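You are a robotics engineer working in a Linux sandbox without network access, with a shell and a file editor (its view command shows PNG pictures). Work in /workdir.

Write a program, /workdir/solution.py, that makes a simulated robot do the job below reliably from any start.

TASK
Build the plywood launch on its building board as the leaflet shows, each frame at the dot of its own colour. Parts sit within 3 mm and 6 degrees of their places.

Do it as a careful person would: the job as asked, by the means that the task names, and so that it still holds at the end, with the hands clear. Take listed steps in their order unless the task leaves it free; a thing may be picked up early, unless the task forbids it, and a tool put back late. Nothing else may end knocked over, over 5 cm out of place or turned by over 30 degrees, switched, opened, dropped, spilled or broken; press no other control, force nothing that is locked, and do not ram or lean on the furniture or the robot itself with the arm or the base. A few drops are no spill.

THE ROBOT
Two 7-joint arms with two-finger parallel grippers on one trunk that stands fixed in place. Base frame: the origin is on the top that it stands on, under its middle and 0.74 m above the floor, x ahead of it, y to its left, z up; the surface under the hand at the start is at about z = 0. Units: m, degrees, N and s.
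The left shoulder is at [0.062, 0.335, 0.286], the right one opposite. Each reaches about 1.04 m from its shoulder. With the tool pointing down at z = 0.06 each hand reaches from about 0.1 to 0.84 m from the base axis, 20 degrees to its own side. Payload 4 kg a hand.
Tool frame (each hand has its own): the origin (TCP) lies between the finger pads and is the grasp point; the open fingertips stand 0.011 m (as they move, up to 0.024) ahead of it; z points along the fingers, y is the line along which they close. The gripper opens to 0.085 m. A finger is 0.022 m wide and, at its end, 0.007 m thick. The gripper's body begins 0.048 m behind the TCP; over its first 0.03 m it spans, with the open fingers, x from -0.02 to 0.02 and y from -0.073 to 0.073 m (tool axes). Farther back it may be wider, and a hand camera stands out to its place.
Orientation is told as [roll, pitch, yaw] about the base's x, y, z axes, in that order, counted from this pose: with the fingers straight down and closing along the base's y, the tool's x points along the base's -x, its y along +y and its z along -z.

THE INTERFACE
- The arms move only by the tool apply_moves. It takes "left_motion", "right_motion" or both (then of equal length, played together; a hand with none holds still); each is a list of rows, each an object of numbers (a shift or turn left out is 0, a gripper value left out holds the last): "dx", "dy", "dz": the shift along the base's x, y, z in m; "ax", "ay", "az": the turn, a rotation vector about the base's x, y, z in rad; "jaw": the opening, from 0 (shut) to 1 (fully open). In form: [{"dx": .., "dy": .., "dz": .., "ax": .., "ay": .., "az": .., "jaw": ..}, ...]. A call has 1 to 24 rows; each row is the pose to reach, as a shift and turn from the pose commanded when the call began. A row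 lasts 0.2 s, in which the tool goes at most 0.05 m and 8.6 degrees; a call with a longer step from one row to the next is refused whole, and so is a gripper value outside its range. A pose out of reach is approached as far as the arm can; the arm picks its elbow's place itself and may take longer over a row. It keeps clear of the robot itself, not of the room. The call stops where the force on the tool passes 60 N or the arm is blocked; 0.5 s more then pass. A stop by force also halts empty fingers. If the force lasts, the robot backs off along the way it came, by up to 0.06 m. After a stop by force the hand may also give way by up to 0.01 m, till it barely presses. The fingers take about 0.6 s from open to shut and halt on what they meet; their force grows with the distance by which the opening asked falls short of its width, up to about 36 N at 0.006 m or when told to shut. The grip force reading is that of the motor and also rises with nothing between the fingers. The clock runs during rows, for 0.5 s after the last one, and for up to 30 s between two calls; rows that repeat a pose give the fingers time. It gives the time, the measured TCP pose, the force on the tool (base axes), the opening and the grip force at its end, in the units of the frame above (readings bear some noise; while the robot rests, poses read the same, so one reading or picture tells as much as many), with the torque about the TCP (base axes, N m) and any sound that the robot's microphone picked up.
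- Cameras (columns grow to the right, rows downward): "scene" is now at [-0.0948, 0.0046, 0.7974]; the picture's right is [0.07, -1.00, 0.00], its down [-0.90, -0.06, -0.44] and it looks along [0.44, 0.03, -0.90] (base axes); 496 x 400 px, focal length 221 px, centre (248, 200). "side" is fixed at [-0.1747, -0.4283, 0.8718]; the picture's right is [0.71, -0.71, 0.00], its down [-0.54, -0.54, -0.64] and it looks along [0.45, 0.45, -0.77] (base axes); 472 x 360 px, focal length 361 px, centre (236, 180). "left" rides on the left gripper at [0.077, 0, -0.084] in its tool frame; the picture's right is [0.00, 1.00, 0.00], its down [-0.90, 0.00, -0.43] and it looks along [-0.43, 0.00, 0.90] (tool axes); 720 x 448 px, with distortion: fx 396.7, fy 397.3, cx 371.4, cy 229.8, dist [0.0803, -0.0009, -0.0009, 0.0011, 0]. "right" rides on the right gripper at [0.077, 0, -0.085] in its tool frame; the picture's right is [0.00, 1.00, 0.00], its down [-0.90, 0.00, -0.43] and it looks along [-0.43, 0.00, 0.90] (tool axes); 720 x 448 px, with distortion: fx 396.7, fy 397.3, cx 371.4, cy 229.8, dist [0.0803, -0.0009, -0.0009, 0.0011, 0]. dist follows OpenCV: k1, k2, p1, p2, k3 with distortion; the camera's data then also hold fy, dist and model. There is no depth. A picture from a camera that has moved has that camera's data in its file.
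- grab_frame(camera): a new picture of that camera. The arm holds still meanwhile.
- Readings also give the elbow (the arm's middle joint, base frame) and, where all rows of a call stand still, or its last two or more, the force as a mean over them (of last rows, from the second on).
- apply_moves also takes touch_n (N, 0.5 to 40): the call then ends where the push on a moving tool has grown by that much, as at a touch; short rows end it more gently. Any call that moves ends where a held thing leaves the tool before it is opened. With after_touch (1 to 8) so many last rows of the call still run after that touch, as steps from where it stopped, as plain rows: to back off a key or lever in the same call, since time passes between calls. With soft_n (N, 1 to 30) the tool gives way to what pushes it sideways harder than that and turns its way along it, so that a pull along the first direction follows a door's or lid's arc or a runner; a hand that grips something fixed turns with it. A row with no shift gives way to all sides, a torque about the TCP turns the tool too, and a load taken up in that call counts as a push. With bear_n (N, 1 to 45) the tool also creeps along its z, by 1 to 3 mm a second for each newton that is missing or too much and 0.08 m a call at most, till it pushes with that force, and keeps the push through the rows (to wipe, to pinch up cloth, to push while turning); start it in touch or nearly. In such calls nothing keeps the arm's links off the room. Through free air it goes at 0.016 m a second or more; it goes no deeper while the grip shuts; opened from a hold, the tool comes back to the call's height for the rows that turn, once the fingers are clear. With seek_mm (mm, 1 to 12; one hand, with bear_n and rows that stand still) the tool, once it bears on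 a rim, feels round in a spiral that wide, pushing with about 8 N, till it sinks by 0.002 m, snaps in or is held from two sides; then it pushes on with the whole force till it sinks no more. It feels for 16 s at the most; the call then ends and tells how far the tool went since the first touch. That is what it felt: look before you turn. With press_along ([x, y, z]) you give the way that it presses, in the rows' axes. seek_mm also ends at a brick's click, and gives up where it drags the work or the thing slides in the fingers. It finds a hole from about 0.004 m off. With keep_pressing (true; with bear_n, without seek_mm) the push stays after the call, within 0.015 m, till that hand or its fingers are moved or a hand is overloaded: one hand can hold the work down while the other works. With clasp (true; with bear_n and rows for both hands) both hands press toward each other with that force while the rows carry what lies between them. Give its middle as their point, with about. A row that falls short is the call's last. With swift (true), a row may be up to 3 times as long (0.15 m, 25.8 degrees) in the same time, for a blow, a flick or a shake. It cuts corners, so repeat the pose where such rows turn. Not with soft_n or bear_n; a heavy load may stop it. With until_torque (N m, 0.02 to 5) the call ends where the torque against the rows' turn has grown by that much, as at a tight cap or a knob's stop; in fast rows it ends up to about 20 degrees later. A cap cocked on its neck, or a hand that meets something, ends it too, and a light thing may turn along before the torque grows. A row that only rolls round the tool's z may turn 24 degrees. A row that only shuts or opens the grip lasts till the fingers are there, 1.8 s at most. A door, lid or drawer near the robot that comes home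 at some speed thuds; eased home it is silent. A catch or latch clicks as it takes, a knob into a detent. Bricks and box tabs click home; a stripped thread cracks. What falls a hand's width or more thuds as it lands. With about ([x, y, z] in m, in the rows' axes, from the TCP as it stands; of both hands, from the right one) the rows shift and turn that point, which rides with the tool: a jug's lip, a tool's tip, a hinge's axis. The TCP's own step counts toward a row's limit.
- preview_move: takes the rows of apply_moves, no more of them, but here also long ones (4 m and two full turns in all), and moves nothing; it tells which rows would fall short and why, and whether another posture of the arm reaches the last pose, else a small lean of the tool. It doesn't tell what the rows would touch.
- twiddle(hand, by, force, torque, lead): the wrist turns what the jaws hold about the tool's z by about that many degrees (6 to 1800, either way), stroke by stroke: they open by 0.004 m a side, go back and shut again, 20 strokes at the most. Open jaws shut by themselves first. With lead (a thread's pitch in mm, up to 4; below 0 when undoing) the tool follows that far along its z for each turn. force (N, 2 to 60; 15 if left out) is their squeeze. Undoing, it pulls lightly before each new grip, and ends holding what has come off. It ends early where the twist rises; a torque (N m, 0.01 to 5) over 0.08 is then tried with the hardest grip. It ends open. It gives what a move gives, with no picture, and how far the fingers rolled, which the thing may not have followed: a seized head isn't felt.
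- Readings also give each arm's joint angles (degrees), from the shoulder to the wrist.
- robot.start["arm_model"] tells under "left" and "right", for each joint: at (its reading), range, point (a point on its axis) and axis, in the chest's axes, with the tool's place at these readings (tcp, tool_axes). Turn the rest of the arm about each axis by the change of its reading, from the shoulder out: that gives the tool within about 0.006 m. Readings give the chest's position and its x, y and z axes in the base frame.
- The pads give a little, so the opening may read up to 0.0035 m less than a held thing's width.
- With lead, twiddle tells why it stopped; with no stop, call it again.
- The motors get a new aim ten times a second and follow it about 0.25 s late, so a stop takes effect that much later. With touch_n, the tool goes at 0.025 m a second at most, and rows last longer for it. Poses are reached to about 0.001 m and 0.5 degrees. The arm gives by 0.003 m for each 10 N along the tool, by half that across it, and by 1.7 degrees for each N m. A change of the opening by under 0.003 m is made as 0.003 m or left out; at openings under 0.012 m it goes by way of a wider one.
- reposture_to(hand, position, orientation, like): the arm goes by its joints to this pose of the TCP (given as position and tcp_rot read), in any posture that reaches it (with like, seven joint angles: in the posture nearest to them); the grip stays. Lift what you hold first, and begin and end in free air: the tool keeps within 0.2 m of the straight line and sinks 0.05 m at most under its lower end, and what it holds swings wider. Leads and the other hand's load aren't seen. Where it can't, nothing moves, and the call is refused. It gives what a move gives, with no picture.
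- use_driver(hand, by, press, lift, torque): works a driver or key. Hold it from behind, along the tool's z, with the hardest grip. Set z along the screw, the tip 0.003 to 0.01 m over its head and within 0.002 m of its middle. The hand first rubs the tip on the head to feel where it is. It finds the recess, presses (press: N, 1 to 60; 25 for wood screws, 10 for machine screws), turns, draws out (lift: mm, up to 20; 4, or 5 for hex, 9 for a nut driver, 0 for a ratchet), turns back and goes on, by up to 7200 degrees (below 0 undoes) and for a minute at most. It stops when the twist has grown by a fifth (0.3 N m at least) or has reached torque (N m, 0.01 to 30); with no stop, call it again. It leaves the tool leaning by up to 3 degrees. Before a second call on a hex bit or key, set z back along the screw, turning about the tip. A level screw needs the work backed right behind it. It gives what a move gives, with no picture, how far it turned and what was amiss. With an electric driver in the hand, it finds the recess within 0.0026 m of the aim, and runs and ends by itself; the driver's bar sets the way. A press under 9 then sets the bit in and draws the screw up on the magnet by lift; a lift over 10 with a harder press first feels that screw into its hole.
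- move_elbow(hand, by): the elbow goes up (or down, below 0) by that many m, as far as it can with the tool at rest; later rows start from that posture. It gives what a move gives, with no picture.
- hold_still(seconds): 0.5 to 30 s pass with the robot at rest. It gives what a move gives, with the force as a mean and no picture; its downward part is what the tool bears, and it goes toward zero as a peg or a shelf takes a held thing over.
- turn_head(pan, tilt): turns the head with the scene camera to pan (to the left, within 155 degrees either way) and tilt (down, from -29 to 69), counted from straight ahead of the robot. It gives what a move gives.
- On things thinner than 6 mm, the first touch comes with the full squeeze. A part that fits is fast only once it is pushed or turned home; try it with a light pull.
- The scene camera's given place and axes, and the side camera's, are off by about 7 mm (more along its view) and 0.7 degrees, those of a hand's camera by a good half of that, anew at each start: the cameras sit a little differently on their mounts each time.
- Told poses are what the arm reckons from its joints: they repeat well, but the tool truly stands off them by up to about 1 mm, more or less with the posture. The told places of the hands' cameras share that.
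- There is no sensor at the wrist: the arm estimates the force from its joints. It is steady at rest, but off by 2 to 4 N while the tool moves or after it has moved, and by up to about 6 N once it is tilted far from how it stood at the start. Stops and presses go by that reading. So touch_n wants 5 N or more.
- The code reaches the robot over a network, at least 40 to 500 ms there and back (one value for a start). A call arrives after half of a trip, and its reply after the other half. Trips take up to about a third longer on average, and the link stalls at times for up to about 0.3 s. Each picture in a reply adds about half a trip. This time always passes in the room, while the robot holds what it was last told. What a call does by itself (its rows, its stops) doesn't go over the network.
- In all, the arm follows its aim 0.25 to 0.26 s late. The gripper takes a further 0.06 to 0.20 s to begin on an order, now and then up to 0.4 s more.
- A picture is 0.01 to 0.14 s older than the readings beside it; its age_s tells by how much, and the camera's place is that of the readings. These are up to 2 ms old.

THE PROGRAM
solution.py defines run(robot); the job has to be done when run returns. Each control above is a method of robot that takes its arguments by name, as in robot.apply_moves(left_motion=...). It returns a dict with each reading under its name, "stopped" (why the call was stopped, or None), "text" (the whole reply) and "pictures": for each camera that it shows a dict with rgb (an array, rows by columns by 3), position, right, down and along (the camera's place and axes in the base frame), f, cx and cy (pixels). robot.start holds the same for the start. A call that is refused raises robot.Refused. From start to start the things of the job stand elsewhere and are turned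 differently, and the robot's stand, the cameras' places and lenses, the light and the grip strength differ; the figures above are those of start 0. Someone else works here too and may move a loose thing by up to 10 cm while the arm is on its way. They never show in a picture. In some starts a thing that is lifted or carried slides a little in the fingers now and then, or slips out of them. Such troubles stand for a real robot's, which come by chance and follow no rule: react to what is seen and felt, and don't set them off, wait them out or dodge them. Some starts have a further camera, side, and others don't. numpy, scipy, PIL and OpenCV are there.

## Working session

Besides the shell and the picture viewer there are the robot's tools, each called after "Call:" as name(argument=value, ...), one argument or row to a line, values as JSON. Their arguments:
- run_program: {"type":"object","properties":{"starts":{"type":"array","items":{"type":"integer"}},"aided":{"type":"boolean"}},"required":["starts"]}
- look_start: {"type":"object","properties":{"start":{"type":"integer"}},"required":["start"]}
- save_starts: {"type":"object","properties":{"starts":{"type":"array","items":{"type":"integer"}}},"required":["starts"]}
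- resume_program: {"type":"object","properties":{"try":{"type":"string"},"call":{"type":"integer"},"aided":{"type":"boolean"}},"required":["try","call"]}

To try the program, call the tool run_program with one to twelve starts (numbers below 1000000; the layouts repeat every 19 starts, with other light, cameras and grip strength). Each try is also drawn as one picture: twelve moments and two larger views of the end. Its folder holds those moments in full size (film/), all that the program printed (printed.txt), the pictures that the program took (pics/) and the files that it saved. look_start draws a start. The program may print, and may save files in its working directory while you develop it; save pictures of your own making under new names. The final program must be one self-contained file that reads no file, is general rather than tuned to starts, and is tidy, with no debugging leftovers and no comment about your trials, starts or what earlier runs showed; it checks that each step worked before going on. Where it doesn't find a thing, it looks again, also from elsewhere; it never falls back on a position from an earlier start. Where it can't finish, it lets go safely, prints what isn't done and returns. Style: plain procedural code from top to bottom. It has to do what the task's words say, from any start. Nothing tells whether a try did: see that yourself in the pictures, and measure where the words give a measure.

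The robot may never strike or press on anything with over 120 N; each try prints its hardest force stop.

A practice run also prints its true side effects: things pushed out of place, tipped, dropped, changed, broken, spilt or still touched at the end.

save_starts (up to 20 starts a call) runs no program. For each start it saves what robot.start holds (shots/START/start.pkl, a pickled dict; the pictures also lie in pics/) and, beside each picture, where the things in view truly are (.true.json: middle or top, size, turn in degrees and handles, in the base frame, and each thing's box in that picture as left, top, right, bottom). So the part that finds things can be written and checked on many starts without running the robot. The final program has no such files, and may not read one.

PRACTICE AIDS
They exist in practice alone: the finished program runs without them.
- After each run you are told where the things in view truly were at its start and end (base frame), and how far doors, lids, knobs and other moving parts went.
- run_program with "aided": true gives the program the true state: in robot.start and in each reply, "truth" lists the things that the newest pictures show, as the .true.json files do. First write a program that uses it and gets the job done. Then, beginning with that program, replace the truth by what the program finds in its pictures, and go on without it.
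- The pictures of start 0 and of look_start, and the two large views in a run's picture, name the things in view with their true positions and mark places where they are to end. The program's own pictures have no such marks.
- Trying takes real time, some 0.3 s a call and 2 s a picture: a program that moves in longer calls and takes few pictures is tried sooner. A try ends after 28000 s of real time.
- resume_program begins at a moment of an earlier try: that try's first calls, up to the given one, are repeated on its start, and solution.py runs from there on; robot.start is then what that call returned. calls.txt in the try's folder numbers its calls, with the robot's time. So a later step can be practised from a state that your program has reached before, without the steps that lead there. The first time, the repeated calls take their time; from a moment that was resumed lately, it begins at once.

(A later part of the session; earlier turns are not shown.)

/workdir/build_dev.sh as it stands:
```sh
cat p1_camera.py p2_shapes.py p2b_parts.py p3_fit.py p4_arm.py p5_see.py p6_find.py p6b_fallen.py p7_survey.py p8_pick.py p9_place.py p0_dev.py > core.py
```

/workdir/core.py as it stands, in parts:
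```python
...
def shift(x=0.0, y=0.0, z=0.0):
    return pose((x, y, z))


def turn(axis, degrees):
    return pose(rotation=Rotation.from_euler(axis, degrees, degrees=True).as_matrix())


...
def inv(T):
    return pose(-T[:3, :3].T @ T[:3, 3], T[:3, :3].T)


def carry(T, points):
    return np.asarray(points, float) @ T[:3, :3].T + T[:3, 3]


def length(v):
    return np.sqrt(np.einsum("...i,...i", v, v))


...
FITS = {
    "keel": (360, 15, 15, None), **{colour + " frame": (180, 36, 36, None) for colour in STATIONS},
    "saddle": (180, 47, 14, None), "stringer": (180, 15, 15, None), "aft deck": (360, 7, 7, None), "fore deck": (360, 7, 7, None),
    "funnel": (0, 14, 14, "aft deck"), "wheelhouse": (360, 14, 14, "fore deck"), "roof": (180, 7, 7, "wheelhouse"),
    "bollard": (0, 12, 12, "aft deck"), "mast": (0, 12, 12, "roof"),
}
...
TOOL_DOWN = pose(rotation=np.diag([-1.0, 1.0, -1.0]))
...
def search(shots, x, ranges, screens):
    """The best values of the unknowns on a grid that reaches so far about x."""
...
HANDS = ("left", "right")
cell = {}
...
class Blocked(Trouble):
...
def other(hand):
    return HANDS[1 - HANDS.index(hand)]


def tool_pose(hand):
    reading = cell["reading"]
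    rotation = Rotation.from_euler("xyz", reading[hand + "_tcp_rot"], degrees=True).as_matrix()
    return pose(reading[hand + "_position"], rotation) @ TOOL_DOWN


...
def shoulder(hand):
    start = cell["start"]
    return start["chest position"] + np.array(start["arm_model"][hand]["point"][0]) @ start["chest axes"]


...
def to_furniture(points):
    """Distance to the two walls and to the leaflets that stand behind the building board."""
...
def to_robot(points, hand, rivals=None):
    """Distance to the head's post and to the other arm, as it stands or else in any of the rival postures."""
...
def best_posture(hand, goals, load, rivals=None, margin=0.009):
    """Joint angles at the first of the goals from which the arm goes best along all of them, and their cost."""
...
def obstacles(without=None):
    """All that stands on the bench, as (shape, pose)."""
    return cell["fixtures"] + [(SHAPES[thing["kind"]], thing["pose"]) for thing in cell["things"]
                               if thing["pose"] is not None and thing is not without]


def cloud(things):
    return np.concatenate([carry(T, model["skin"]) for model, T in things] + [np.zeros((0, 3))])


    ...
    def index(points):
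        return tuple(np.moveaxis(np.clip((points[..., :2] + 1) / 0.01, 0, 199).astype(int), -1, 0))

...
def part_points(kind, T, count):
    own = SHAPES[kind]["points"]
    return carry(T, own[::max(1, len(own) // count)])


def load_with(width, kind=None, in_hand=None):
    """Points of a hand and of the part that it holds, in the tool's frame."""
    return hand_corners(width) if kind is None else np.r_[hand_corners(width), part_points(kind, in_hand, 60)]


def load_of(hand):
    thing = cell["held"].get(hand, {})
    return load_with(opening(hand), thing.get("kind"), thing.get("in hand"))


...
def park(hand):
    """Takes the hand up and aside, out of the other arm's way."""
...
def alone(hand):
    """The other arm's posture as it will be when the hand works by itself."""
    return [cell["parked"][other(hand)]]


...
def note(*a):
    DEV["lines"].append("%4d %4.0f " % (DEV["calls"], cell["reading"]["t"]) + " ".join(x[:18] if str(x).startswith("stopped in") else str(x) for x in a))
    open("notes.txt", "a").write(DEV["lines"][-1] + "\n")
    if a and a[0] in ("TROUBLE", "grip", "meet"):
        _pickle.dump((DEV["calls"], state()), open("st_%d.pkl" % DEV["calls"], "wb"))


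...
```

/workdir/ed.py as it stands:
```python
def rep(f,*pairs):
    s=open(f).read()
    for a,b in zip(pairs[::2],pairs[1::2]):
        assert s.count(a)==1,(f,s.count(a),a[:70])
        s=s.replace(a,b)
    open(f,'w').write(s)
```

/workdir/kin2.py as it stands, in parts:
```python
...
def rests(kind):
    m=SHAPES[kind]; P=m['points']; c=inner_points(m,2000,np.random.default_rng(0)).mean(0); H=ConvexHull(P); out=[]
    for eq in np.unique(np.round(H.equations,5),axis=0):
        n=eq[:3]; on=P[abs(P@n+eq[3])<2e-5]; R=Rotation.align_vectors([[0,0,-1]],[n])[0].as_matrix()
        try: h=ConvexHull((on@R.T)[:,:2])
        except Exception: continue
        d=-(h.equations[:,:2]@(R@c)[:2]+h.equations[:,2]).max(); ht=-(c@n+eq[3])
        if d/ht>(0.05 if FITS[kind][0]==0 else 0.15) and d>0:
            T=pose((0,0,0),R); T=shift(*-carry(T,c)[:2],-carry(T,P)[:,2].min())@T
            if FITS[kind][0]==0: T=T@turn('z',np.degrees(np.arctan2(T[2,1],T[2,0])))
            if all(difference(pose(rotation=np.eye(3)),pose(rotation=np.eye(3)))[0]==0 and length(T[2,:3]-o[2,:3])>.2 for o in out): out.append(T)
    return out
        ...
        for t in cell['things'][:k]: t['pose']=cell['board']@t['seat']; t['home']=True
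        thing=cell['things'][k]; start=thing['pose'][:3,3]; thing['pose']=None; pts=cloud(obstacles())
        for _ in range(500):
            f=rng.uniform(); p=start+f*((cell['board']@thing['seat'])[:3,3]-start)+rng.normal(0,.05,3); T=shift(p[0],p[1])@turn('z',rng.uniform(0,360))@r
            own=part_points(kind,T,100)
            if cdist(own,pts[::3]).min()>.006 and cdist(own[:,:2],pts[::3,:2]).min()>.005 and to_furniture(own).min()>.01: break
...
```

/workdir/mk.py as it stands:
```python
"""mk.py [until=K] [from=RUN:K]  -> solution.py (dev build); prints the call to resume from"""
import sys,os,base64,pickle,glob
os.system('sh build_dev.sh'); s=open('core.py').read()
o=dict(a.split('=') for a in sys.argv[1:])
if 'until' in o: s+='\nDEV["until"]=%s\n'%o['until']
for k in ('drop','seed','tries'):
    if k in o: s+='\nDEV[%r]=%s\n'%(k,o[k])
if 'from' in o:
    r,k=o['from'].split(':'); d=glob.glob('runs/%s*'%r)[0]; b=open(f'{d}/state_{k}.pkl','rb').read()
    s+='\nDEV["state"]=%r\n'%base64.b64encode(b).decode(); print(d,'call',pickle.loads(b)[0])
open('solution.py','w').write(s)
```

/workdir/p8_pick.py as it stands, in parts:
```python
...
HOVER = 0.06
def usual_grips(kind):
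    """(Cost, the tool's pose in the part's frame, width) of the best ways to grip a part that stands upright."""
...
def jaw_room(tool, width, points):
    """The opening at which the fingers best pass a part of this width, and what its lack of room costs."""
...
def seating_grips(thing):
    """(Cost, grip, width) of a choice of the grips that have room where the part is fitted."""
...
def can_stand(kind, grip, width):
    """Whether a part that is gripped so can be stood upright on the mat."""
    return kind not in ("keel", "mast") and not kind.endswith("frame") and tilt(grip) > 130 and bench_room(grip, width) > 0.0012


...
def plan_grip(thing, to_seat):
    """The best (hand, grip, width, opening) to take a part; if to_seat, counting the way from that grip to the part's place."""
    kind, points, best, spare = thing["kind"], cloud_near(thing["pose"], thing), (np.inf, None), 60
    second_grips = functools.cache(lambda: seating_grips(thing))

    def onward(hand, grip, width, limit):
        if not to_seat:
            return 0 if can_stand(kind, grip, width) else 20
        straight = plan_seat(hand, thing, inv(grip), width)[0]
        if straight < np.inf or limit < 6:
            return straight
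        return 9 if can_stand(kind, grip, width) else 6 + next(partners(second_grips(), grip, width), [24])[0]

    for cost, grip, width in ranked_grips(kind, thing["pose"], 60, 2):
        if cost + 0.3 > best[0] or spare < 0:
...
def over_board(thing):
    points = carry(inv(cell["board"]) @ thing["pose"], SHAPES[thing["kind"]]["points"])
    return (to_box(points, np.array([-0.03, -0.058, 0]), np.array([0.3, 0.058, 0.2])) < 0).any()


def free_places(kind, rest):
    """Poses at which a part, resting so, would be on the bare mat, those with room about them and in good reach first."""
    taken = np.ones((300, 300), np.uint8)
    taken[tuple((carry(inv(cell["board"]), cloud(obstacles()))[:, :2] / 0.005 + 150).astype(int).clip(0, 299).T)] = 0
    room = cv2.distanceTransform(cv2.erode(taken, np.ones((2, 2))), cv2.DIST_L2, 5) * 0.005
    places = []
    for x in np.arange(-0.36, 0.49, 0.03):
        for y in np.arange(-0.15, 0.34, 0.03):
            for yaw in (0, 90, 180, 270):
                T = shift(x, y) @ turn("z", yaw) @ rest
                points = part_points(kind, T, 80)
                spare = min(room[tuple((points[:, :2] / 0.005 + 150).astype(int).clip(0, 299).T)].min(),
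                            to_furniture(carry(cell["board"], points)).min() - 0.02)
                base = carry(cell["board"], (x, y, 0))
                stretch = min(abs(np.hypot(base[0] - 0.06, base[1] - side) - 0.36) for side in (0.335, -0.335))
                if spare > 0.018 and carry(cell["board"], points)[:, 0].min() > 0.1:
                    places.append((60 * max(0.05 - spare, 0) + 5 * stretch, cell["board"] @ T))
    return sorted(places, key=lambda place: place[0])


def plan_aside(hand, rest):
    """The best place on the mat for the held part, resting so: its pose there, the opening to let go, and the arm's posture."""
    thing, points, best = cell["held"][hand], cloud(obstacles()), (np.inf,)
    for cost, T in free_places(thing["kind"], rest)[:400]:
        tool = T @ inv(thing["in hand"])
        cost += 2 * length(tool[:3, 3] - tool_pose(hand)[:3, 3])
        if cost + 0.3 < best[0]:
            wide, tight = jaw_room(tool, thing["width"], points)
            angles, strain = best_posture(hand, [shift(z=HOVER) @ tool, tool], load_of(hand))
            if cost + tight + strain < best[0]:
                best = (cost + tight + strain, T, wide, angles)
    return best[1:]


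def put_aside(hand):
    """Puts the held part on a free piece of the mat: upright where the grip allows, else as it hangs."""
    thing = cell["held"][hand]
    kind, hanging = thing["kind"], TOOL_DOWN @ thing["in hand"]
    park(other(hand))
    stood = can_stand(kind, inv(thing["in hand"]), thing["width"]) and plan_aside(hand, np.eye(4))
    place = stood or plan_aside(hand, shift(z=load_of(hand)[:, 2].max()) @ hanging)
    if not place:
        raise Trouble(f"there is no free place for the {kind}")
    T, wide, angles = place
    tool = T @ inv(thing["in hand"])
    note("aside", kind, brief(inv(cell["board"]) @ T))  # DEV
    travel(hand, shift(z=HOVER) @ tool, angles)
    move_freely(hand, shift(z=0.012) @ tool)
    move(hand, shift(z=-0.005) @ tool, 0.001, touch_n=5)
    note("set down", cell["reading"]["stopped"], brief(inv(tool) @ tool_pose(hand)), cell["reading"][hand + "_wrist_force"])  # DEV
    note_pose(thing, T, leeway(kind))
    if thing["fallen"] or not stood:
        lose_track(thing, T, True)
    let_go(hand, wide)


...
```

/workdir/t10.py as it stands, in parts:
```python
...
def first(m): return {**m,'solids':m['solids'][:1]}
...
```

View /workdir/view/a.png

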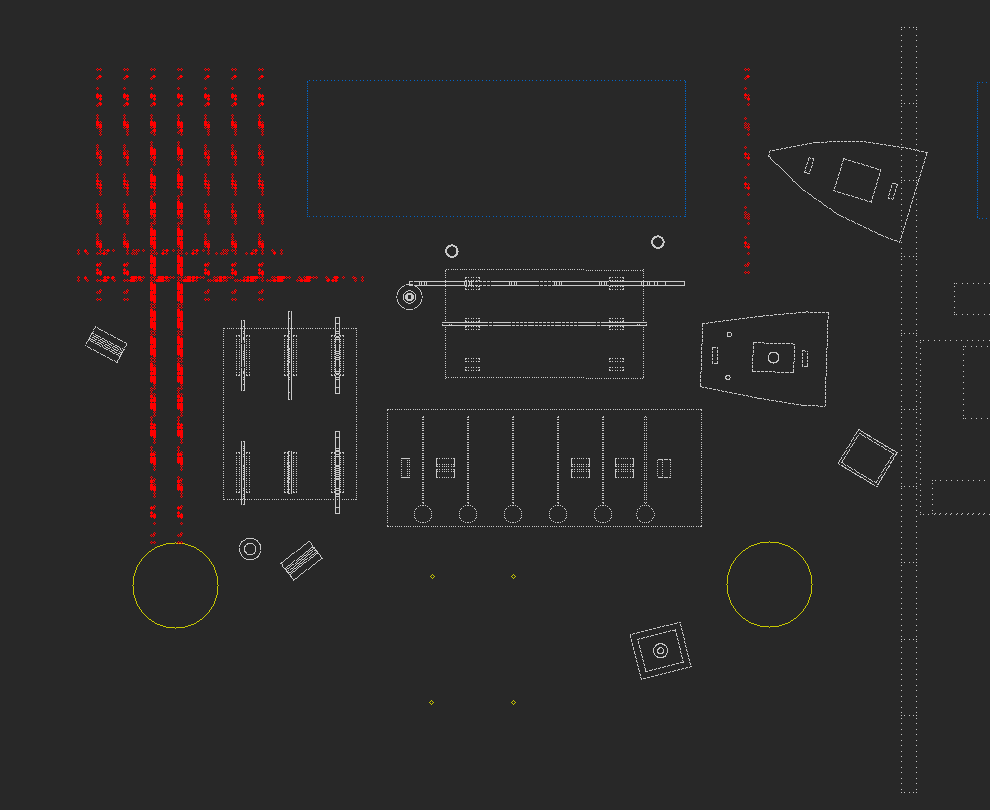

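```bash
cd /workdir && cat > e3.py <<'EOF'
from ed import rep
s=open('p8_pick.py').read()
a=s.index('def free_places'); b=s.index('def put_aside')
s=s[:a]+'''def free_places(kind, rest):
    """(Cost, pose) at which a part, resting so, would be on the bare mat, those with room about them and in good reach first."""
    board, taken = cell["board"], np.ones((300, 300), np.uint8)
    taken[tuple((carry(inv(board), cloud(obstacles()))[:, :2] / 0.005 + 150).astype(int).clip(0, 299).T)] = 0
    room = cv2.distanceTransform(cv2.erode(taken, np.ones((2, 2))), cv2.DIST_L2, 5) * 0.005
    places = np.array([shift(x, y) @ turn("z", yaw) @ rest for x in np.arange(-0.36, 0.49, 0.03)
                       for y in np.arange(-0.15, 0.34, 0.03) for yaw in range(0, 360, 45)])
    points = part_points(kind, np.eye(4), 60) @ places[:, :3, :3].transpose(0, 2, 1) + places[:, None, :3, 3]
    spare = room[tuple(np.moveaxis((points[..., :2] / 0.005 + 150).astype(int).clip(0, 299), -1, 0))]
    points, places = carry(board, points), board @ places
    spare = functools.reduce(np.minimum, [spare, to_furniture(points) - 0.02] + [to_robot(points, hand) - 0.03 for hand in HANDS]).min(1)
    stretch = np.min([abs(length((points.mean(1) - shoulder(hand))[:, :2]) - 0.36) for hand in HANDS], 0)
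    costs = 60 * np.maximum(0.05 - spare, 0) + 5 * stretch
    return [(costs[k], places[k]) for k in np.argsort(costs) if spare[k] > 0.012]


def plan_aside(hand, kind, in_hand, width, rest):
    """The best place on the mat for a part that is held so: its pose there, the opening to let go, and the arm's posture."""
    points, best, places = cloud(obstacles()), (np.inf,), free_places(kind, rest)
    places = [(cost + 2 * length((T - tool_pose(hand))[:3, 3]), T) for cost, T in places if length(T[:3, 3] - shoulder(hand)) < 0.8]
    for cost, T in sorted(places, key=lambda place: place[0])[:500]:
        if cost + 0.5 < best[0]:
            tool = T @ inv(in_hand)
            wide, tight = jaw_room(tool, width, points)
            angles, strain = best_posture(hand, [shift(z=HOVER) @ tool, tool], load_with(width, kind, in_hand), alone(hand))
            if cost + tight + strain < best[0]:
                best = (cost + tight + strain, T, wide, angles)
    return best[1:]


'''+s[b:]
open('p8_pick.py','w').write(s)
rep('p8_pick.py','''    kind, hanging = thing["kind"], TOOL_DOWN @ thing["in hand"]
    park(other(hand))
    stood = can_stand(kind, inv(thing["in hand"]), thing["width"]) and plan_aside(hand, np.eye(4))
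    place = stood or plan_aside(hand, shift(z=load_of(hand)[:, 2].max()) @ hanging)
''','''    kind, in_hand, width = thing["kind"], thing["in hand"], thing["width"]
    park(other(hand))
    stood = can_stand(kind, inv(in_hand), width) and plan_aside(hand, kind, in_hand, width, np.eye(4))
    place = stood or plan_aside(hand, kind, in_hand, width, shift(z=load_of(hand)[:, 2].max()) @ TOOL_DOWN @ in_hand)
''','''    tool = T @ inv(thing["in hand"])
    note("aside"''','''    tool = T @ inv(in_hand)
    note("aside"''',
'''    second_grips = functools.cache(lambda: seating_grips(thing))
''','''    second_grips = functools.cache(lambda: seating_grips(thing))
    _, usual, across = next(usual_grips(kind))
    has_place = functools.cache(lambda hand: bool(plan_aside(hand, kind, inv(usual), across, np.eye(4))))
''','''            return 0 if can_stand(kind, grip, width) else 20
''','''            return 10 * (not can_stand(kind, grip, width)) + 10 * (not has_place(hand))
''')
EOF
python3 e3.py; sh build_dev.sh; export OMP_NUM_THREADS=1; python3 - <<'EOF'
from ed import rep
rep('kin2.py','(0.05 if FITS[kind][0]==0 else 0.15)','(0.04 if kind in("bollard","funnel") else 0.1 if kind!="mast" else 0.2 if abs(n[2])>.9 else .02)',
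"start=thing['pose'][:3,3]; thing['pose']=None;","start=thing['pose'][:3,3]; thing['pose']=None\n        for t in cell['things']:\n            if t['pose'] is not None and not t['home'] and over_board(t): t['pose']=free_places(t['kind'],np.eye(4))[0][1]\n        ",
"rng.normal(0,.05,3)","rng.normal(0,.05+_/2000,3)")
s=open('kin2.py').read().replace('\n         pts=','\n        pts='); open('kin2.py','w').write(s)
EOF
(timeout 560 python3 -W ignore kin.py 14 13 > /tmp/a.txt 2>&1; timeout 450 python3 -W ignore kin2.py 1 3 0 3 9 12 >> /tmp/a.txt 2>&1 ) & timeout 560 python3 -W ignore kin2.py 1 4 16 18 > /tmp/b.txt 2>&1; wait; cat /tmp/a.txt /tmp/b.txt | cut -c1-200
```

```text
14 cpu 73 sim 991 [] ['purple frame left cost 4.5 15.0', 'funnel right cost 3.2 -30.0']
13 cpu 77 sim 982 [] ['purple frame left cost 4.7 -30.0', 'saddle right cost 4.6 -15.0']
OK  8 keel [0. 1. 0.] [ 159. -201.] cpu 8 ['grip  left cost 15.3 w0.0360', 'meet 2.2'] []
OK  9 keel [0. 1. 0.] [  61. -296.] cpu 25 ['grip  left cost 14.7 w0.0360', 'meet 0.2', 'aside keel', 'grip  left cost 14.8 w0.0360', 'meet 0.2'] ['the left arm has no clear way']
OK  18 keel [0. 1. 0.] [397. -47.] cpu 8 ['grip  left cost 15.6 w0.0360', 'meet 1.2'] []
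OK  18 keel [ 0. -1.  0.] [-257.  194.] cpu 10 ['grip  left cost 14.8 w0.0360', 'meet 0.2'] []
OK  14 keel [ 0. -1.  0.] [ 142. -258.] cpu 13 ['grip  right cost 15.3 w0.0360', 'meet 0.2'] []
OK  7 keel [ 0. -1.  0.] [ 116. -127.] cpu 10 ['grip  right cost 15.7 w0.0360', 'meet 1.2'] []
BAD 13 yellow frame [1. 0. 0.] [ 147. -159.] cpu 25 [] ['no hand can get at the yellow frame', 'no hand can get at the yellow frame', 'no hand can get at the yellow frame', 'no hand can get at the yel
OK  18 yellow frame [1. 0. 0.] [159. -99.] cpu 12 ['grip  left cost 18.1 w0.062)', 'meet 1.6'] []
OK  8 yellow frame [1. 0. 0.] [-161. -136.] cpu 16 ['grip  right cost 18.0 w0.062)', 'meet 1.7'] []
OK  18 yellow frame [-1.  0.  0.] [ 60. -97.] cpu 13 ['grip  left cost 18.0 w0.062)', 'meet 1.6'] []
OK  6 yellow frame [-1.  0.  0.] [   6. -129.] cpu 11 ['grip  right cost 17.7 w0.062)', 'meet 1.6'] []
BAD 11 yellow frame [-1.  0.  0.] [-78. 164.] cpu 12 [] ['no hand can get at the yellow frame', 'no hand can get at the yellow frame', 'no hand can get at the yellow frame', 'no hand can get at the ye
OK  11 stringer [0. 1. 0.] [ 153. -161.] cpu 15 ['grip  left cost 15.2 w0.01),', 'meet 0.9'] []
OK  2 stringer [0. 1. 0.] [ -13. -102.] cpu 18 ['grip  right cost 15.1 w0.01),', 'meet 0.7'] []
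OK  5 stringer [0. 1. 0.] [ 208. -161.] cpu 16 ['grip  left cost 15.4 w0.01),', 'meet 0.7'] []
OK  4 stringer [-0.  0. -1.] [ -23. -225.] cpu 20 ['grip  right cost 12.1 w0.004)', 'meet 0.8'] []
OK  10 stringer [-0.  0. -1.] [ -94. -251.] cpu 23 ['grip  right cost 13.7 w0.004)', 'meet 0.7'] []
OK  16 stringer [-0.  0. -1.] [ 92. -82.] cpu 20 ['grip  right cost 16.5 w0.004)', 'meet 0.7'] []
OK  6 stringer [ 0. -1.  0.] [-62. -43.] cpu 15 ['grip  right cost 17.5 w0.01),', 'meet 0.7'] []
OK  13 stringer [ 0. -1.  0.] [ 123. -144.] cpu 17 ['grip  left cost 17.7 w0.01),', 'meet 0.7'] []
OK  9 stringer [ 0. -1.  0.] [  52. -142.] cpu 16 ['grip  right cost 15.7 w0.01),', 'meet 0.7'] []
OK  9 fore deck [-0.  0. -1.] [398. 181.] cpu 12 ['grip  right cost 12.8 w0.068)', 'meet 0.2'] []
OK  5 fore deck [-0.  0. -1.] [348. 165.] cpu 12 ['grip  right cost 12.8 w0.068)', 'meet 0.3'] []
OK  10 fore deck [-0.  0. -1.] [385. 117.] cpu 12 ['grip  right cost 12.8 w0.068)', 'meet 0.2'] []
OK  8 bollard [ 1.  -0.   0.1] [174. -90.] cpu 31 ['grip  left cost 18.8 w0.0117', 'meet 3.7'] []
OK  9 bollard [ 1.  -0.   0.1] [345.  74.] cpu 59 ['grip  left cost 21.4 w0.0117', 'meet 9.0'] []
OK  1 bollard [ 1.  -0.   0.1] [413.  92.] cpu 60 ['grip  right cost 20.5 w0.0117', 'meet 8.5'] []
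OK  5 bollard [ 1.  -0.   0.1] [147. -92.] cpu 114 ['grip  left cost 34.8 w0.016)', 'aside bollard', 'grip  left cost 19.2 w0.0117', 'meet 8.9'] []
OK  8 bollard [ 0.  0. -1.] [377. -56.] cpu 30 ['grip  left cost 16.9 w0.0117', 'meet 5.6'] []
OK  14 bollard [ 0.  0. -1.] [ 84. 235.] cpu 23 ['grip  right cost 17.1 w0.0117', 'meet 5.6'] []
OK  5 bollard [ 0.  0. -1.] [135. -98.] cpu 28 ['grip  right cost 16.3 w0.0117', 'meet 5.6'] []
OK  8 bollard [ 0.  0. -1.] [345. -17.] cpu 27 ['grip  left cost 16.6 w0.0117', 'meet 5.6'] []
OK  1 mast [ 1. -0.  0.] [-64.  81.] cpu 16 ['grip  left cost 14.8 w0.0058', 'meet 0.3'] []
OK  12 mast [ 1. -0.  0.] [-56.  59.] cpu 15 ['grip  left cost 14.2 w0.0058', 'meet 0.1'] []
OK  15 mast [ 1. -0.  0.] [-109.  189.] cpu 14 ['grip  left cost 14.3 w0.0058', 'meet 0.1'] []
BAD 17 mast [ 1. -0.  0.] [ 178. -128.] cpu 33 [] ['no hand can get at the mast', 'no hand can get at the mast', 'no hand can get at the mast', 'no hand can get at the mast']
```

```bash
cd /workdir && python3 mk.py drop=0.6 tries=5 && python3 -c "import solution"
```

```text
(no output)
```

Call:
run_program(
  starts=[57,58,59,60,62,63],
  aided=true,
)

```text
start 57: the program ran to its end; ended at 1712 s after 534 calls; force stops 2, the hardest at 60 N; side effects: none; picture: runs/018_start57/film.png
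truly, at the start (base frame, m): plywood keel middle [0.445, 0.067, 0.035], turned -90.0 degrees; red dot frame middle [0.235, 0.405, 0.039], turned -90.0 degrees; orange dot frame middle [0.365, 0.3, 0.035], turned -90.0 degrees; yellow dot frame middle [0.365, 0.353, 0.039], turned -90.0 degrees; green dot frame middle [0.235, 0.3, 0.039], turned -90.0 degrees; blue dot frame middle [0.365, 0.405, 0.035], turned -90.0 degrees; purple dot frame middle [0.235, 0.353, 0.039], turned -90.0 degrees; ballast saddle middle [0.458, 0.326, 0.011], turned 12.0 degrees; ballast saddle middle [0.454, 0.45, 0.011], turned 139.0 degrees; deck stringer middle [0.477, 0.142, 0.008], turned -93.0 degrees; deck stringer middle [0.4, 0.07, 0.015], turned -90.0 degrees; aft deck middle [0.286, -0.241, 0.016], turned -97.0 degrees; fore deck middle [0.546, -0.222, 0.009], turned -135.0 degrees; wheelhouse middle [0.167, -0.155, 0.022], turned -9.0 degrees; wheelhouse roof middle [0.053, -0.226, 0.012], turned -177.0 degrees; ship funnel middle [0.089, 0.246, 0.021], turned 64.0 degrees
truly, at the end (base frame, m): plywood keel middle [0.24, 0.068, 0.043], turned -90.0 degrees; red dot frame middle [0.24, 0.205, 0.047], turned -89.0 degrees; orange dot frame middle [0.24, 0.155, 0.043], turned 90.0 degrees; yellow dot frame middle [0.24, 0.106, 0.047], turned -90.0 degrees; green dot frame middle [0.202, -0.299, 0.004], turned 173.0 degrees; blue dot frame middle [0.24, 0.055, 0.043], turned -90.0 degrees; purple dot frame middle [0.286, -0.003, 0.014], turned -27.0 degrees; ballast saddle middle [0.458, 0.326, 0.011], turned 12.0 degrees; ballast saddle middle [0.454, 0.45, 0.011], turned 139.0 degrees; deck stringer middle [0.477, 0.142, 0.008], turned -93.0 degrees; deck stringer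 middle [0.4, 0.07, 0.015], turned -90.0 degrees; aft deck middle [0.286, -0.241, 0.016], turned -97.0 degrees; fore deck middle [0.546, -0.222, 0.009], turned -135.0 degrees; wheelhouse middle [0.154, -0.147, 0.022], turned -18.0 degrees; wheelhouse roof middle [0.053, -0.226, 0.012], turned -177.0 degrees; ship funnel middle [0.089, 0.246, 0.021], turned 64.0 degrees
the keel slipped out of the fingers
the orange frame slipped out of the fingers
the blue frame slipped out of the fingers
the blue frame slipped out of the fingers
the fingers missed the blue frame
the blue frame isn't where it was
the blue frame isn't where it was
the purple frame slipped out of the fingers
no hand can get at the purple frame
no hand can get at the purple frame
no hand can get at the purple frame
no hand can get at the purple frame
Not fitted: blue frame, purple frame, saddle, saddle, stringer, stringer, aft deck, fore deck, funnel, wheelhouse, roof, bollard, bollard, mast
t 1711.7 calls 534 real 1147

start 58: the program ran to its end; ended at 11 s after 3 calls; force stops 0; side effects: none; picture: runs/018_start58/film.png
truly, at the start (base frame, m): plywood keel middle [0.495, 0.117, 0.035], turned -90.0 degrees; red dot frame middle [0.285, 0.455, 0.039], turned -90.0 degrees; orange dot frame middle [0.415, 0.35, 0.035], turned -90.0 degrees; yellow dot frame middle [0.415, 0.403, 0.039], turned -90.0 degrees; green dot frame middle [0.285, 0.35, 0.039], turned -90.0 degrees; blue dot frame middle [0.415, 0.455, 0.035], turned -90.0 degrees; purple dot frame middle [0.285, 0.403, 0.039], turned -90.0 degrees; ballast saddle middle [0.182, 0.248, 0.011], turned 81.0 degrees; ballast saddle middle [0.537, 0.155, 0.011], turned 6.0 degrees; deck stringer middle [0.272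, 0.015, 0.015], turned 167.0 degrees; deck stringer middle [0.258, 0.168, 0.015], turned -167.0 degrees; aft deck middle [0.428, -0.137, 0.016], turned -112.0 degrees; fore deck middle [0.633, -0.14, 0.009], turned 22.0 degrees; wheelhouse middle [0.245, -0.107, 0.022], turned 59.0 degrees; wheelhouse roof middle [0.154, -0.205, 0.012], turned -140.0 degrees; ship funnel middle [0.492, 0.406, 0.021], turned 90.0 degrees
truly, at the end (base frame, m): plywood keel middle [0.495, 0.117, 0.035], turned -90.0 degrees; red dot frame middle [0.285, 0.455, 0.039], turned -90.0 degrees; orange dot frame middle [0.415, 0.35, 0.035], turned -90.0 degrees; yellow dot frame middle [0.415, 0.403, 0.039], turned -90.0 degrees; green dot frame middle [0.285, 0.35, 0.039], turned -90.0 degrees; blue dot frame middle [0.415, 0.455, 0.035], turned -90.0 degrees; purple dot frame middle [0.285, 0.403, 0.039], turned -90.0 degrees; ballast saddle middle [0.182, 0.248, 0.011], turned 81.0 degrees; ballast saddle middle [0.537, 0.155, 0.011], turned 6.0 degrees; deck stringer middle [0.272, 0.015, 0.015], turned 167.0 degrees; deck stringer middle [0.258, 0.168, 0.015], turned -167.0 degrees; aft deck middle [0.428, -0.137, 0.016], turned -112.0 degrees; fore deck middle [0.633, -0.14, 0.009], turned 22.0 degrees; wheelhouse middle [0.245, -0.107, 0.022], turned 59.0 degrees; wheelhouse roof middle [0.154, -0.205, 0.012], turned -140.0 degrees; ship funnel middle [0.492, 0.406, 0.021], turned 90.0 degrees
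the left arm has no posture for the place
the left arm has no posture for the place
Not fitted: keel, red frame, orange frame, yellow frame, green frame, blue frame, purple frame, saddle, saddle, stringer, stringer, aft deck, fore deck, funnel, wheelhouse, roof, bollard, bollard, mast
t 10.7 calls 3 real 3

start 59: the program ran to its end; ended at 4517 s after 1569 calls; force stops 0; side effects: none; picture: runs/018_start59/film.png
truly, at the start (base frame, m): plywood keel middle [0.495, 0.017, 0.035], turned -90.0 degrees; red dot frame middle [0.285, 0.355, 0.039], turned -90.0 degrees; orange dot frame middle [0.415, 0.25, 0.035], turned -90.0 degrees; yellow dot frame middle [0.415, 0.303, 0.039], turned -90.0 degrees; green dot frame middle [0.285, 0.25, 0.039], turned -90.0 degrees; blue dot frame middle [0.415, 0.355, 0.035], turned -90.0 degrees; purple dot frame middle [0.285, 0.303, 0.039], turned -90.0 degrees; ballast saddle middle [0.104, 0.17, 0.011], turned 98.0 degrees; ballast saddle middle [0.507, 0.218, 0.011], turned -151.0 degrees; deck stringer middle [0.261, 0.067, 0.015], turned 23.0 degrees; deck stringer middle [0.594, -0.167, 0.008], turned -7.0 degrees; aft deck middle [0.395, -0.256, 0.016], turned -85.0 degrees; fore deck middle [0.653, -0.285, 0.009], turned 7.0 degrees; wheelhouse middle [0.17, -0.04, 0.022], turned -164.0 degrees; wheelhouse roof middle [0.163, -0.261, 0.012], turned 62.0 degrees; ship funnel middle [0.374, 0.438, 0.021], turned -44.0 degrees
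truly, at the end (base frame, m): plywood keel middle [0.29, 0.018, 0.043], turned -90.0 degrees; red dot frame middle [0.29, 0.155, 0.047], turned -90.0 degrees; orange dot frame middle [0.29, 0.106, 0.043], turned -90.0 degrees; yellow dot frame middle [0.29, 0.077, 0.058], turned -90.0 degrees; green dot frame middle [0.29, 0.005, 0.047], turned -90.0 degrees; blue dot frame middle [0.29, -0.044, 0.043], turned -90.0 degrees; purple dot frame middle [0.29, -0.092, 0.047], turned 90.0 degrees; ballast saddle middle [0.17, 0.063, 0.011], turned -89.0 degrees; ballast saddle middle [0.29, 0.027, 0.045], turned -90.0 degrees; deck stringer middle [0.268, 0.056, 0.071], turned -90.0 degrees; deck stringer middle [0.312, 0.057, 0.07], turned -90.0 degrees; aft deck middle [0.41, -0.236, 0.016], turned -135.0 degrees; fore deck middle [0.653, -0.285, 0.009], turned 7.0 degrees; wheelhouse middle [0.17, -0.04, 0.022], turned -164.0 degrees; wheelhouse roof middle [0.163, -0.261, 0.012], turned 62.0 degrees; ship funnel middle [0.374, 0.438, 0.021], turned -44.0 degrees
the yellow frame slipped out of the fingers
the yellow frame wasn't found
the yellow frame wasn't found
the yellow frame wasn't found
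the yellow frame wasn't found
the saddle slipped out of the fingers
the right hand didn't get there (out of reach)
the right hand didn't get there (out of reach)
the left hand didn't get there (out of reach)
the left hand didn't get there (out of reach)
the saddle slipped out of the fingers
the stringer doesn't seem to sit in its place
the stringer wasn't found
the stringer wasn't found
the stringer wasn't found
the stringer wasn't found
the stringer slipped out of the fingers
the fingers missed the stringer
the aft deck slipped out of the fingers
the right hand didn't get there (stopped (right hand): the held thing left the tool; the commanded pose is now the measured one)
the aft deck slipped out of the fingers
the aft deck didn't go home
the aft deck didn't go home
Not fitted: yellow frame, saddle, stringer, aft deck, fore deck, funnel, wheelhouse, roof, bollard, bollard, mast
t 4516.5 calls 1569 real 2885

start 60: the program ran to its end; ended at 2725 s after 1191 calls; force stops 0; side effects: none; picture: runs/018_start60/film.png
truly, at the start (base frame, m): plywood keel middle [0.495, -0.083, 0.035], turned -90.0 degrees; red dot frame middle [0.285, 0.255, 0.039], turned -90.0 degrees; orange dot frame middle [0.415, 0.15, 0.035], turned -90.0 degrees; yellow dot frame middle [0.415, 0.203, 0.039], turned -90.0 degrees; green dot frame middle [0.285, 0.15, 0.039], turned -90.0 degrees; blue dot frame middle [0.415, 0.255, 0.035], turned -90.0 degrees; purple dot frame middle [0.285, 0.203, 0.039], turned -90.0 degrees; ballast saddle middle [0.157, 0.234, 0.011], turned 47.0 degrees; ballast saddle middle [0.468, 0.31, 0.011], turned 95.0 degrees; deck stringer middle [0.322, -0.183, 0.015], turned 2.0 degrees; deck stringer middle [0.288, -0.074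, 0.015], turned -135.0 degrees; aft deck middle [0.399, -0.338, 0.016], turned -84.0 degrees; fore deck middle [0.589, -0.356, 0.009], turned 21.0 degrees; wheelhouse middle [0.097, -0.186, 0.022], turned -25.0 degrees; wheelhouse roof middle [0.209, -0.371, 0.012], turned 3.0 degrees; ship funnel middle [0.392, -0.235, 0.021], turned -94.0 degrees
truly, at the end (base frame, m): plywood keel middle [0.29, -0.083, 0.043], turned -90.0 degrees; red dot frame middle [0.29, 0.055, 0.046], turned 90.0 degrees; orange dot frame middle [0.29, 0.005, 0.043], turned 90.0 degrees; yellow dot frame middle [0.29, -0.045, 0.047], turned -90.0 degrees; green dot frame middle [0.29, -0.095, 0.046], turned -90.0 degrees; blue dot frame middle [0.29, -0.145, 0.043], turned -90.0 degrees; purple dot frame middle [0.382, -0.178, 0.013], turned 16.0 degrees; ballast saddle middle [0.29, -0.02, 0.045], turned 90.0 degrees; ballast saddle middle [0.29, -0.071, 0.045], turned -90.0 degrees; deck stringer middle [0.312, -0.046, 0.066], turned 90.0 degrees; deck stringer middle [0.268, -0.045, 0.066], turned 90.0 degrees; aft deck middle [0.291, 0.001, 0.09], turned -90.0 degrees; fore deck middle [0.291, -0.154, 0.083], turned -90.0 degrees; wheelhouse middle [0.291, -0.136, 0.1], turned -90.0 degrees; wheelhouse roof middle [0.291, -0.136, 0.127], turned -90.0 degrees; ship funnel middle [0.291, -0.01, 0.113], turned -92.0 degrees
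the keel slipped out of the fingers
the keel didn't go home
the purple frame slipped out of the fingers
no hand can get at the purple frame
no hand can get at the purple frame
no hand can get at the purple frame
no hand can get at the purple frame
the stringer slipped out of the fingers
the aft deck isn't where it was
the aft deck slipped out of the fingers
the fore deck slipped out of the fingers
the wheelhouse slipped out of the fingers
the roof slipped out of the fingers
the bollard slipped out of the fingers
Not fitted: purple frame
t 2724.4 calls 1191 real 1771

start 62: the program ran to its end; ended at 2550 s after 820 calls; force stops 0; side effects: none; picture: runs/018_start62/film.png
truly, at the start (base frame, m): plywood keel middle [0.495, -0.083, 0.035], turned -90.0 degrees; red dot frame middle [0.285, 0.255, 0.039], turned -90.0 degrees; orange dot frame middle [0.415, 0.15, 0.035], turned -90.0 degrees; yellow dot frame middle [0.415, 0.203, 0.039], turned -90.0 degrees; green dot frame middle [0.285, 0.15, 0.039], turned -90.0 degrees; blue dot frame middle [0.415, 0.255, 0.035], turned -90.0 degrees; purple dot frame middle [0.285, 0.203, 0.039], turned -90.0 degrees; ballast saddle middle [0.151, -0.083, 0.011], turned -27.0 degrees; ballast saddle middle [0.47, 0.316, 0.011], turned 9.0 degrees; deck stringer middle [0.405, -0.08, 0.015], turned -90.0 degrees; deck stringer middle [0.533, -0.077, 0.008], turned 86.0 degrees; aft deck middle [0.405, -0.354, 0.016], turned -90.0 degrees; fore deck middle [0.592, -0.413, 0.009], turned -126.0 degrees; wheelhouse middle [0.304, -0.314, 0.022], turned -149.0 degrees; wheelhouse roof middle [0.241, -0.423, 0.012], turned 63.0 degrees; ship funnel middle [0.154, 0.253, 0.021], turned 47.0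 degrees
truly, at the end (base frame, m): plywood keel middle [0.29, -0.083, 0.043], turned -90.0 degrees; red dot frame middle [0.29, 0.055, 0.047], turned -90.0 degrees; orange dot frame middle [0.29, 0.005, 0.043], turned -90.0 degrees; yellow dot frame middle [0.29, -0.045, 0.047], turned -90.0 degrees; green dot frame middle [0.29, -0.095, 0.047], turned -90.0 degrees; blue dot frame middle [0.29, -0.146, 0.043], turned -90.0 degrees; purple dot frame middle [0.29, -0.193, 0.047], turned 91.0 degrees; ballast saddle middle [0.151, -0.083, 0.011], turned -27.0 degrees; ballast saddle middle [0.367, 0.152, 0.016], turned -144.0 degrees; deck stringer middle [0.405, -0.08, 0.015], turned -90.0 degrees; deck stringer middle [0.533, -0.077, 0.008], turned 86.0 degrees; aft deck middle [0.405, -0.354, 0.016], turned -90.0 degrees; fore deck middle [0.592, -0.413, 0.009], turned -126.0 degrees; wheelhouse middle [0.304, -0.314, 0.022], turned -149.0 degrees; wheelhouse roof middle [0.241, -0.423, 0.012], turned 63.0 degrees; ship funnel middle [0.154, 0.253, 0.021], turned 47.0 degrees
the keel slipped out of the fingers
the red frame slipped out of the fingers
the left arm has no way that the robot takes
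the yellow frame slipped out of the fingers
the blue frame slipped out of the fingers
the fingers met something on the way to the purple frame
the saddle slipped out of the fingers
the saddle wasn't found
the saddle wasn't found
no hand can get at the saddle
no hand can get at the saddle
Not fitted: saddle, saddle, stringer, stringer, aft deck, fore deck, funnel, wheelhouse, roof, bollard, bollard, mast
t 2550.3 calls 820 real 1667

start 63: the program ran to its end; ended at 1720 s after 672 calls; force stops 0; side effects: none; picture: runs/018_start63/film.png
truly, at the start (base frame, m): plywood keel middle [0.445, 0.067, 0.035], turned -90.0 degrees; red dot frame middle [0.235, 0.405, 0.039], turned -90.0 degrees; orange dot frame middle [0.365, 0.3, 0.035], turned -90.0 degrees; yellow dot frame middle [0.365, 0.353, 0.039], turned -90.0 degrees; green dot frame middle [0.235, 0.3, 0.039], turned -90.0 degrees; blue dot frame middle [0.365, 0.405, 0.035], turned -90.0 degrees; purple dot frame middle [0.235, 0.353, 0.039], turned -90.0 degrees; ballast saddle middle [0.465, 0.475, 0.011], turned -143.0 degrees; ballast saddle middle [0.355, 0.501, 0.011], turned -148.0 degrees; deck stringer middle [0.378, 0.267, 0.01], turned -7.0 degrees; deck stringer middle [0.174, -0.048, 0.014], turned 136.0 degrees; aft deck middle [0.355, -0.205, 0.016], turned -90.0 degrees; fore deck middle [0.499, -0.245, 0.009], turned -104.0 degrees; wheelhouse middle [0.222, -0.198, 0.022], turned 94.0 degrees; wheelhouse roof middle [0.043, -0.201, 0.012], turned 73.0 degrees; ship funnel middle [0.123, 0.128, 0.021], turned 180.0 degrees
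truly, at the end (base frame, m): plywood keel middle [0.24, 0.067, 0.043], turned -90.0 degrees; red dot frame middle [0.24, 0.205, 0.047], turned -90.0 degrees; orange dot frame middle [0.24, 0.155, 0.043], turned 90.0 degrees; yellow dot frame middle [0.24, 0.105, 0.047], turned 90.0 degrees; green dot frame middle [0.24, 0.054, 0.047], turned 90.0 degrees; blue dot frame middle [0.24, 0.004, 0.043], turned -90.0 degrees; purple dot frame middle [0.24, -0.042, 0.047], turned 90.0 degrees; ballast saddle middle [0.24, 0.13, 0.045], turned -90.0 degrees; ballast saddle middle [0.309, 0.341, 0.024], turned -114.0 degrees; deck stringer middle [0.388, 0.282, 0.006], turned -4.0 degrees; deck stringer middle [0.176, 0.535, 0.008], turned -180.0 degrees; aft deck middle [0.355, -0.205, 0.016], turned -90.0 degrees; fore deck middle [0.499, -0.245, 0.009], turned -104.0 degrees; wheelhouse middle [0.222, -0.198, 0.022], turned 94.0 degrees; wheelhouse roof middle [0.043, -0.201, 0.012], turned 73.0 degrees; ship funnel middle [0.123, 0.128, 0.021], turned 180.0 degrees
the keel slipped out of the fingers
the orange frame slipped out of the fingers
the fingers missed the orange frame
the yellow frame slipped out of the fingers
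the saddle slipped out of the fingers
the saddle isn't where it was
the saddle slipped out of the fingers
no hand can get at the saddle
no hand can get at the saddle
no hand can get at the saddle
no hand can get at the saddle
Not fitted: saddle, stringer, stringer, aft deck, fore deck, funnel, wheelhouse, roof, bollard, bollard, mast
t 1720.0 calls 672 real 1255
```

```bash
cd /workdir; cat dig.py; cat > dg.py <<'EOF'
import sys,re,glob
pat=sys.argv[2] if len(sys.argv)>2 else 'DROP|LOST|fallen|closer|grip.*cost ([4-9]|\d\d)|meet|aside|TROUBLE|SKIP|SHORT|refused'
lo,hi=(int(sys.argv[3]),int(sys.argv[4])) if len(sys.argv)>4 else (0,1e9)
for f in sorted(glob.glob('runs/%s*/notes.txt'%sys.argv[1])):
    print(f)
    for l in open(f):
        if re.search(pat,l) and l[:4].strip().isdigit() and lo<=int(l[:4])<=hi:
            l=re.sub(r'np.float64\((.*?)\)',lambda m:'%.4f'%float(m[1]),l.rstrip()); l=re.sub(r'(\d)\.\d(?=[ \]])',r'\1',l) if 'R' in sys.argv[-1:] else l
            print(l[:4],l[10:170])
EOF
python3 dg.py 018_start57 'DROP|fallen|closer|grip.*cost ([4-9]|\d\d)|meet|aside|TROUBLE|SKIP|SHORT|refused|dump'
```

```text
"""nt.py RUN [pattern] : short digest of notes"""
import sys,glob,re
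for d in sorted(glob.glob('runs/%s*'%sys.argv[1])):
    L=open(d+'/notes.txt').read().split('\n'); print('##',d)
    if len(sys.argv)>2:
        for l in L:
            if re.search(sys.argv[2],l): print(l[:170])
        continue
    out=[]; t0=0
    for l in L:
        w=l.split()
        if len(w)<3: continue
        if w[2]=='shut': t0=int(w[1])
        if w[2]=='===': out.append('\n '*(int(w[4])%5==0)+'|'+w[5][:4])
        if w[2]=='gap': out.append(w[3])
        if w[2]=='aside': out.append('aside')
        if w[2]=='done':
            v=[float(x) for x in re.findall(r'-?\d+\.?\d*',l[l.index('['):])]
            e=[a+b for a,b in zip((v[0],v[1],v[2]),(-v[8],v[7],v[9]))] if len(v)>10 else None
            if max(map(abs,v[:3]))>1.5 or v[6]<.5 or (e and max(map(abs,e))>1.5): out.append('done%s s%.2f true%s'%(v[:3],v[6],e and [round(x,1) for x in e]))
        if w[2]=='LOST': out.append('<<LOST@%s +%ds z%s>>'%(w[0],int(w[1])-t0,l[l.index('['):].split()[2]))
        if w[2]=='TROUBLE': out.append('<%s %s>'%(w[0],' '.join(w[3:])[:70]))
        if w[2]=='held':
            v=[float(x) for x in l[l.index('[')+1:l.index(']')].split()]
            if max(map(abs,v[:3]))>2.5 or abs(v[4])>45: out.append('slid@%s%s'%(w[0],[v[0],v[2],v[4]]))
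    print(' '.join(out))
runs/018_start57/notes.txt
  38 DROP keel 0.08 [134.0 193.0 90.7 | 4.7 6.1 2.4]
  40 TROUBLE the keel slipped out of the fingers
  54 fallen keel False 0.85 [136.5 221.8 19.3 | 88.8 2.3 11.8]
  54 dump 1
  69 closer keel False 0.67 ('[136.7 221.7 19.0 | 90.8 2.2 11.8]', 'true-est [-29.5 -6.5 -7.9 | 0.3]')
  69 dump 2
  69 grip keel left cost 13.7 [-15.5 19.9 18.0 | 90.0 0.0 -180.0] (0.0360, 0.0520)
  80 meet 1.2 [37.0 0.0 46.0 | 0.0 0.0 0.0] 0.004 [403.1 60.8 101.3 | 58.3 -2.3 82.5] [ 62.  34.   7. 107. -62.  25.   5.] [ -48.   32.    7.  124.  -40.   79. -102.
 168 DROP orange frame 0.00 [-94.8 124.6 64.1 | -0.2 0.2 -179.8]
 170 TROUBLE the orange frame slipped out of the fingers
 182 fallen orange frame True 0.83 [-95.6 121.1 4.5 | 0.0 -0.1 -179.8]
 182 dump 3
 194 closer orange frame True 0.8 ('[-95.1 121.2 4.1 | 0.1 0.1 -180.0]', 'true-est [0.6 0.4 -0.1 | 0.1]')
 194 dump 4
 317 DROP blue frame 0.31 [-16.8 -8.7 105.0 | 4.1 -11.5 -175.5]
 319 TROUBLE the blue frame slipped out of the fingers
 330 fallen blue frame False 0.59 [154.3 -94.7 8.5 | 94.9 -82.5 -88.0]
 330 dump 5
 344 closer blue frame False 0.52 ('[154.5 -93.9 10.3 | -94.3 81.3 92.5]', 'true-est [94.2 3.7 1.7 | 87.5]')
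 344 dump 6
 344 grip blue frame right cost 14.9 [-15.7 -19.8 31.0 | -90.0 0.0 105.0] (0.0620, 0.0780)
 355 meet 1.7 [0.0 14.0 72.0 | 0.0 0.0 90.0] 0.004 [416.5 159.3 103.5 | -38.2 54.5 137.6] [  0.  20.   2. 129. -55.  35.  47.] [ 12.  34.  -4. 129. -97.  57.  96.]
 376 TROUBLE the blue frame slipped out of the fingers
 387 fallen blue frame False 0.46 [512.3 -6.3 6.1 | 91.5 74.4 -12.6]
 387 dump 7
 403 closer blue frame True 0.48 ('[512.3 -5.5 4.1 | -10.0 90.0 -113.9]', 'true-est [6.4 361.7 8.0 | -52.5]')
 403 dump 8
 403 grip blue frame left cost 18.4 [-14.9 0.0 64.8 | 180.0 -75.0 180.0] (0.0770, 0.085)
 415 TROUBLE the fingers missed the blue frame
 429 fallen blue frame False 0.43 [507.9 -3.9 7.5 | 131.6 -81.2 -59.5]
 429 dump 9
 445 closer blue frame True 0.48 ('[512.6 -4.2 3.7 | 109.3 -89.9 -33.4]', 'true-est [5.1 361.9 8.4 | 24.8]')
 445 dump 10
 445 grip blue frame left cost 20.1 [18.0 -20.2 31.0 | 90.0 0.0 90.0] (0.0620, 0.0780)
 451 TROUBLE the blue frame isn't where it was
 465 fallen blue frame False 0.41 [507.8 -4.1 5.3 | 119.2 -81.4 -47.3]
 465 dump 11
 481 closer blue frame True 0.46 ('[512.7 -4.2 4.0 | -26.0 90.0 -130.2]', 'true-est [5.1 362.0 8.1 | -40.3]')
 481 dump 12
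 481 grip blue frame left cost 20.2 [-18.0 20.2 31.0 | -90.0 0.0 90.0] (0.0620, 0.0780)
 489 TROUBLE the blue frame isn't where it was
 489 SKIP blue frame
 503 DROP purple frame 0.88 [203.4 17.3 74.4 | 8.9 -10.6 27.9]
 505 TROUBLE the purple frame slipped out of the fingers
 516 fallen purple frame True 0.79 [208.0 80.7 15.2 | -120.9 -90.0 -150.3]
 516 dump 13
 532 closer purple frame True 0.61 ('[209.1 81.6 13.2 | -121.3 90.0 147.1]', 'true-est [-35.2 0.6 -1.2 | 80.6]')
 532 dump 14
 532 TROUBLE no hand can get at the purple frame
 532 TROUBLE no hand can get at the purple frame
 532 TROUBLE no hand can get at the purple frame
 532 TROUBLE no hand can get at the purple frame
 532 SKIP purple frame/workdir/dg.py:2: SyntaxWarning: invalid escape sequence '\d'
  pat=sys.argv[2] if len(sys.argv)>2 else 'DROP|LOST|fallen|closer|grip.*cost ([4-9]|\d\d)|meet|aside|TROUBLE|SKIP|SHORT|refused'
```

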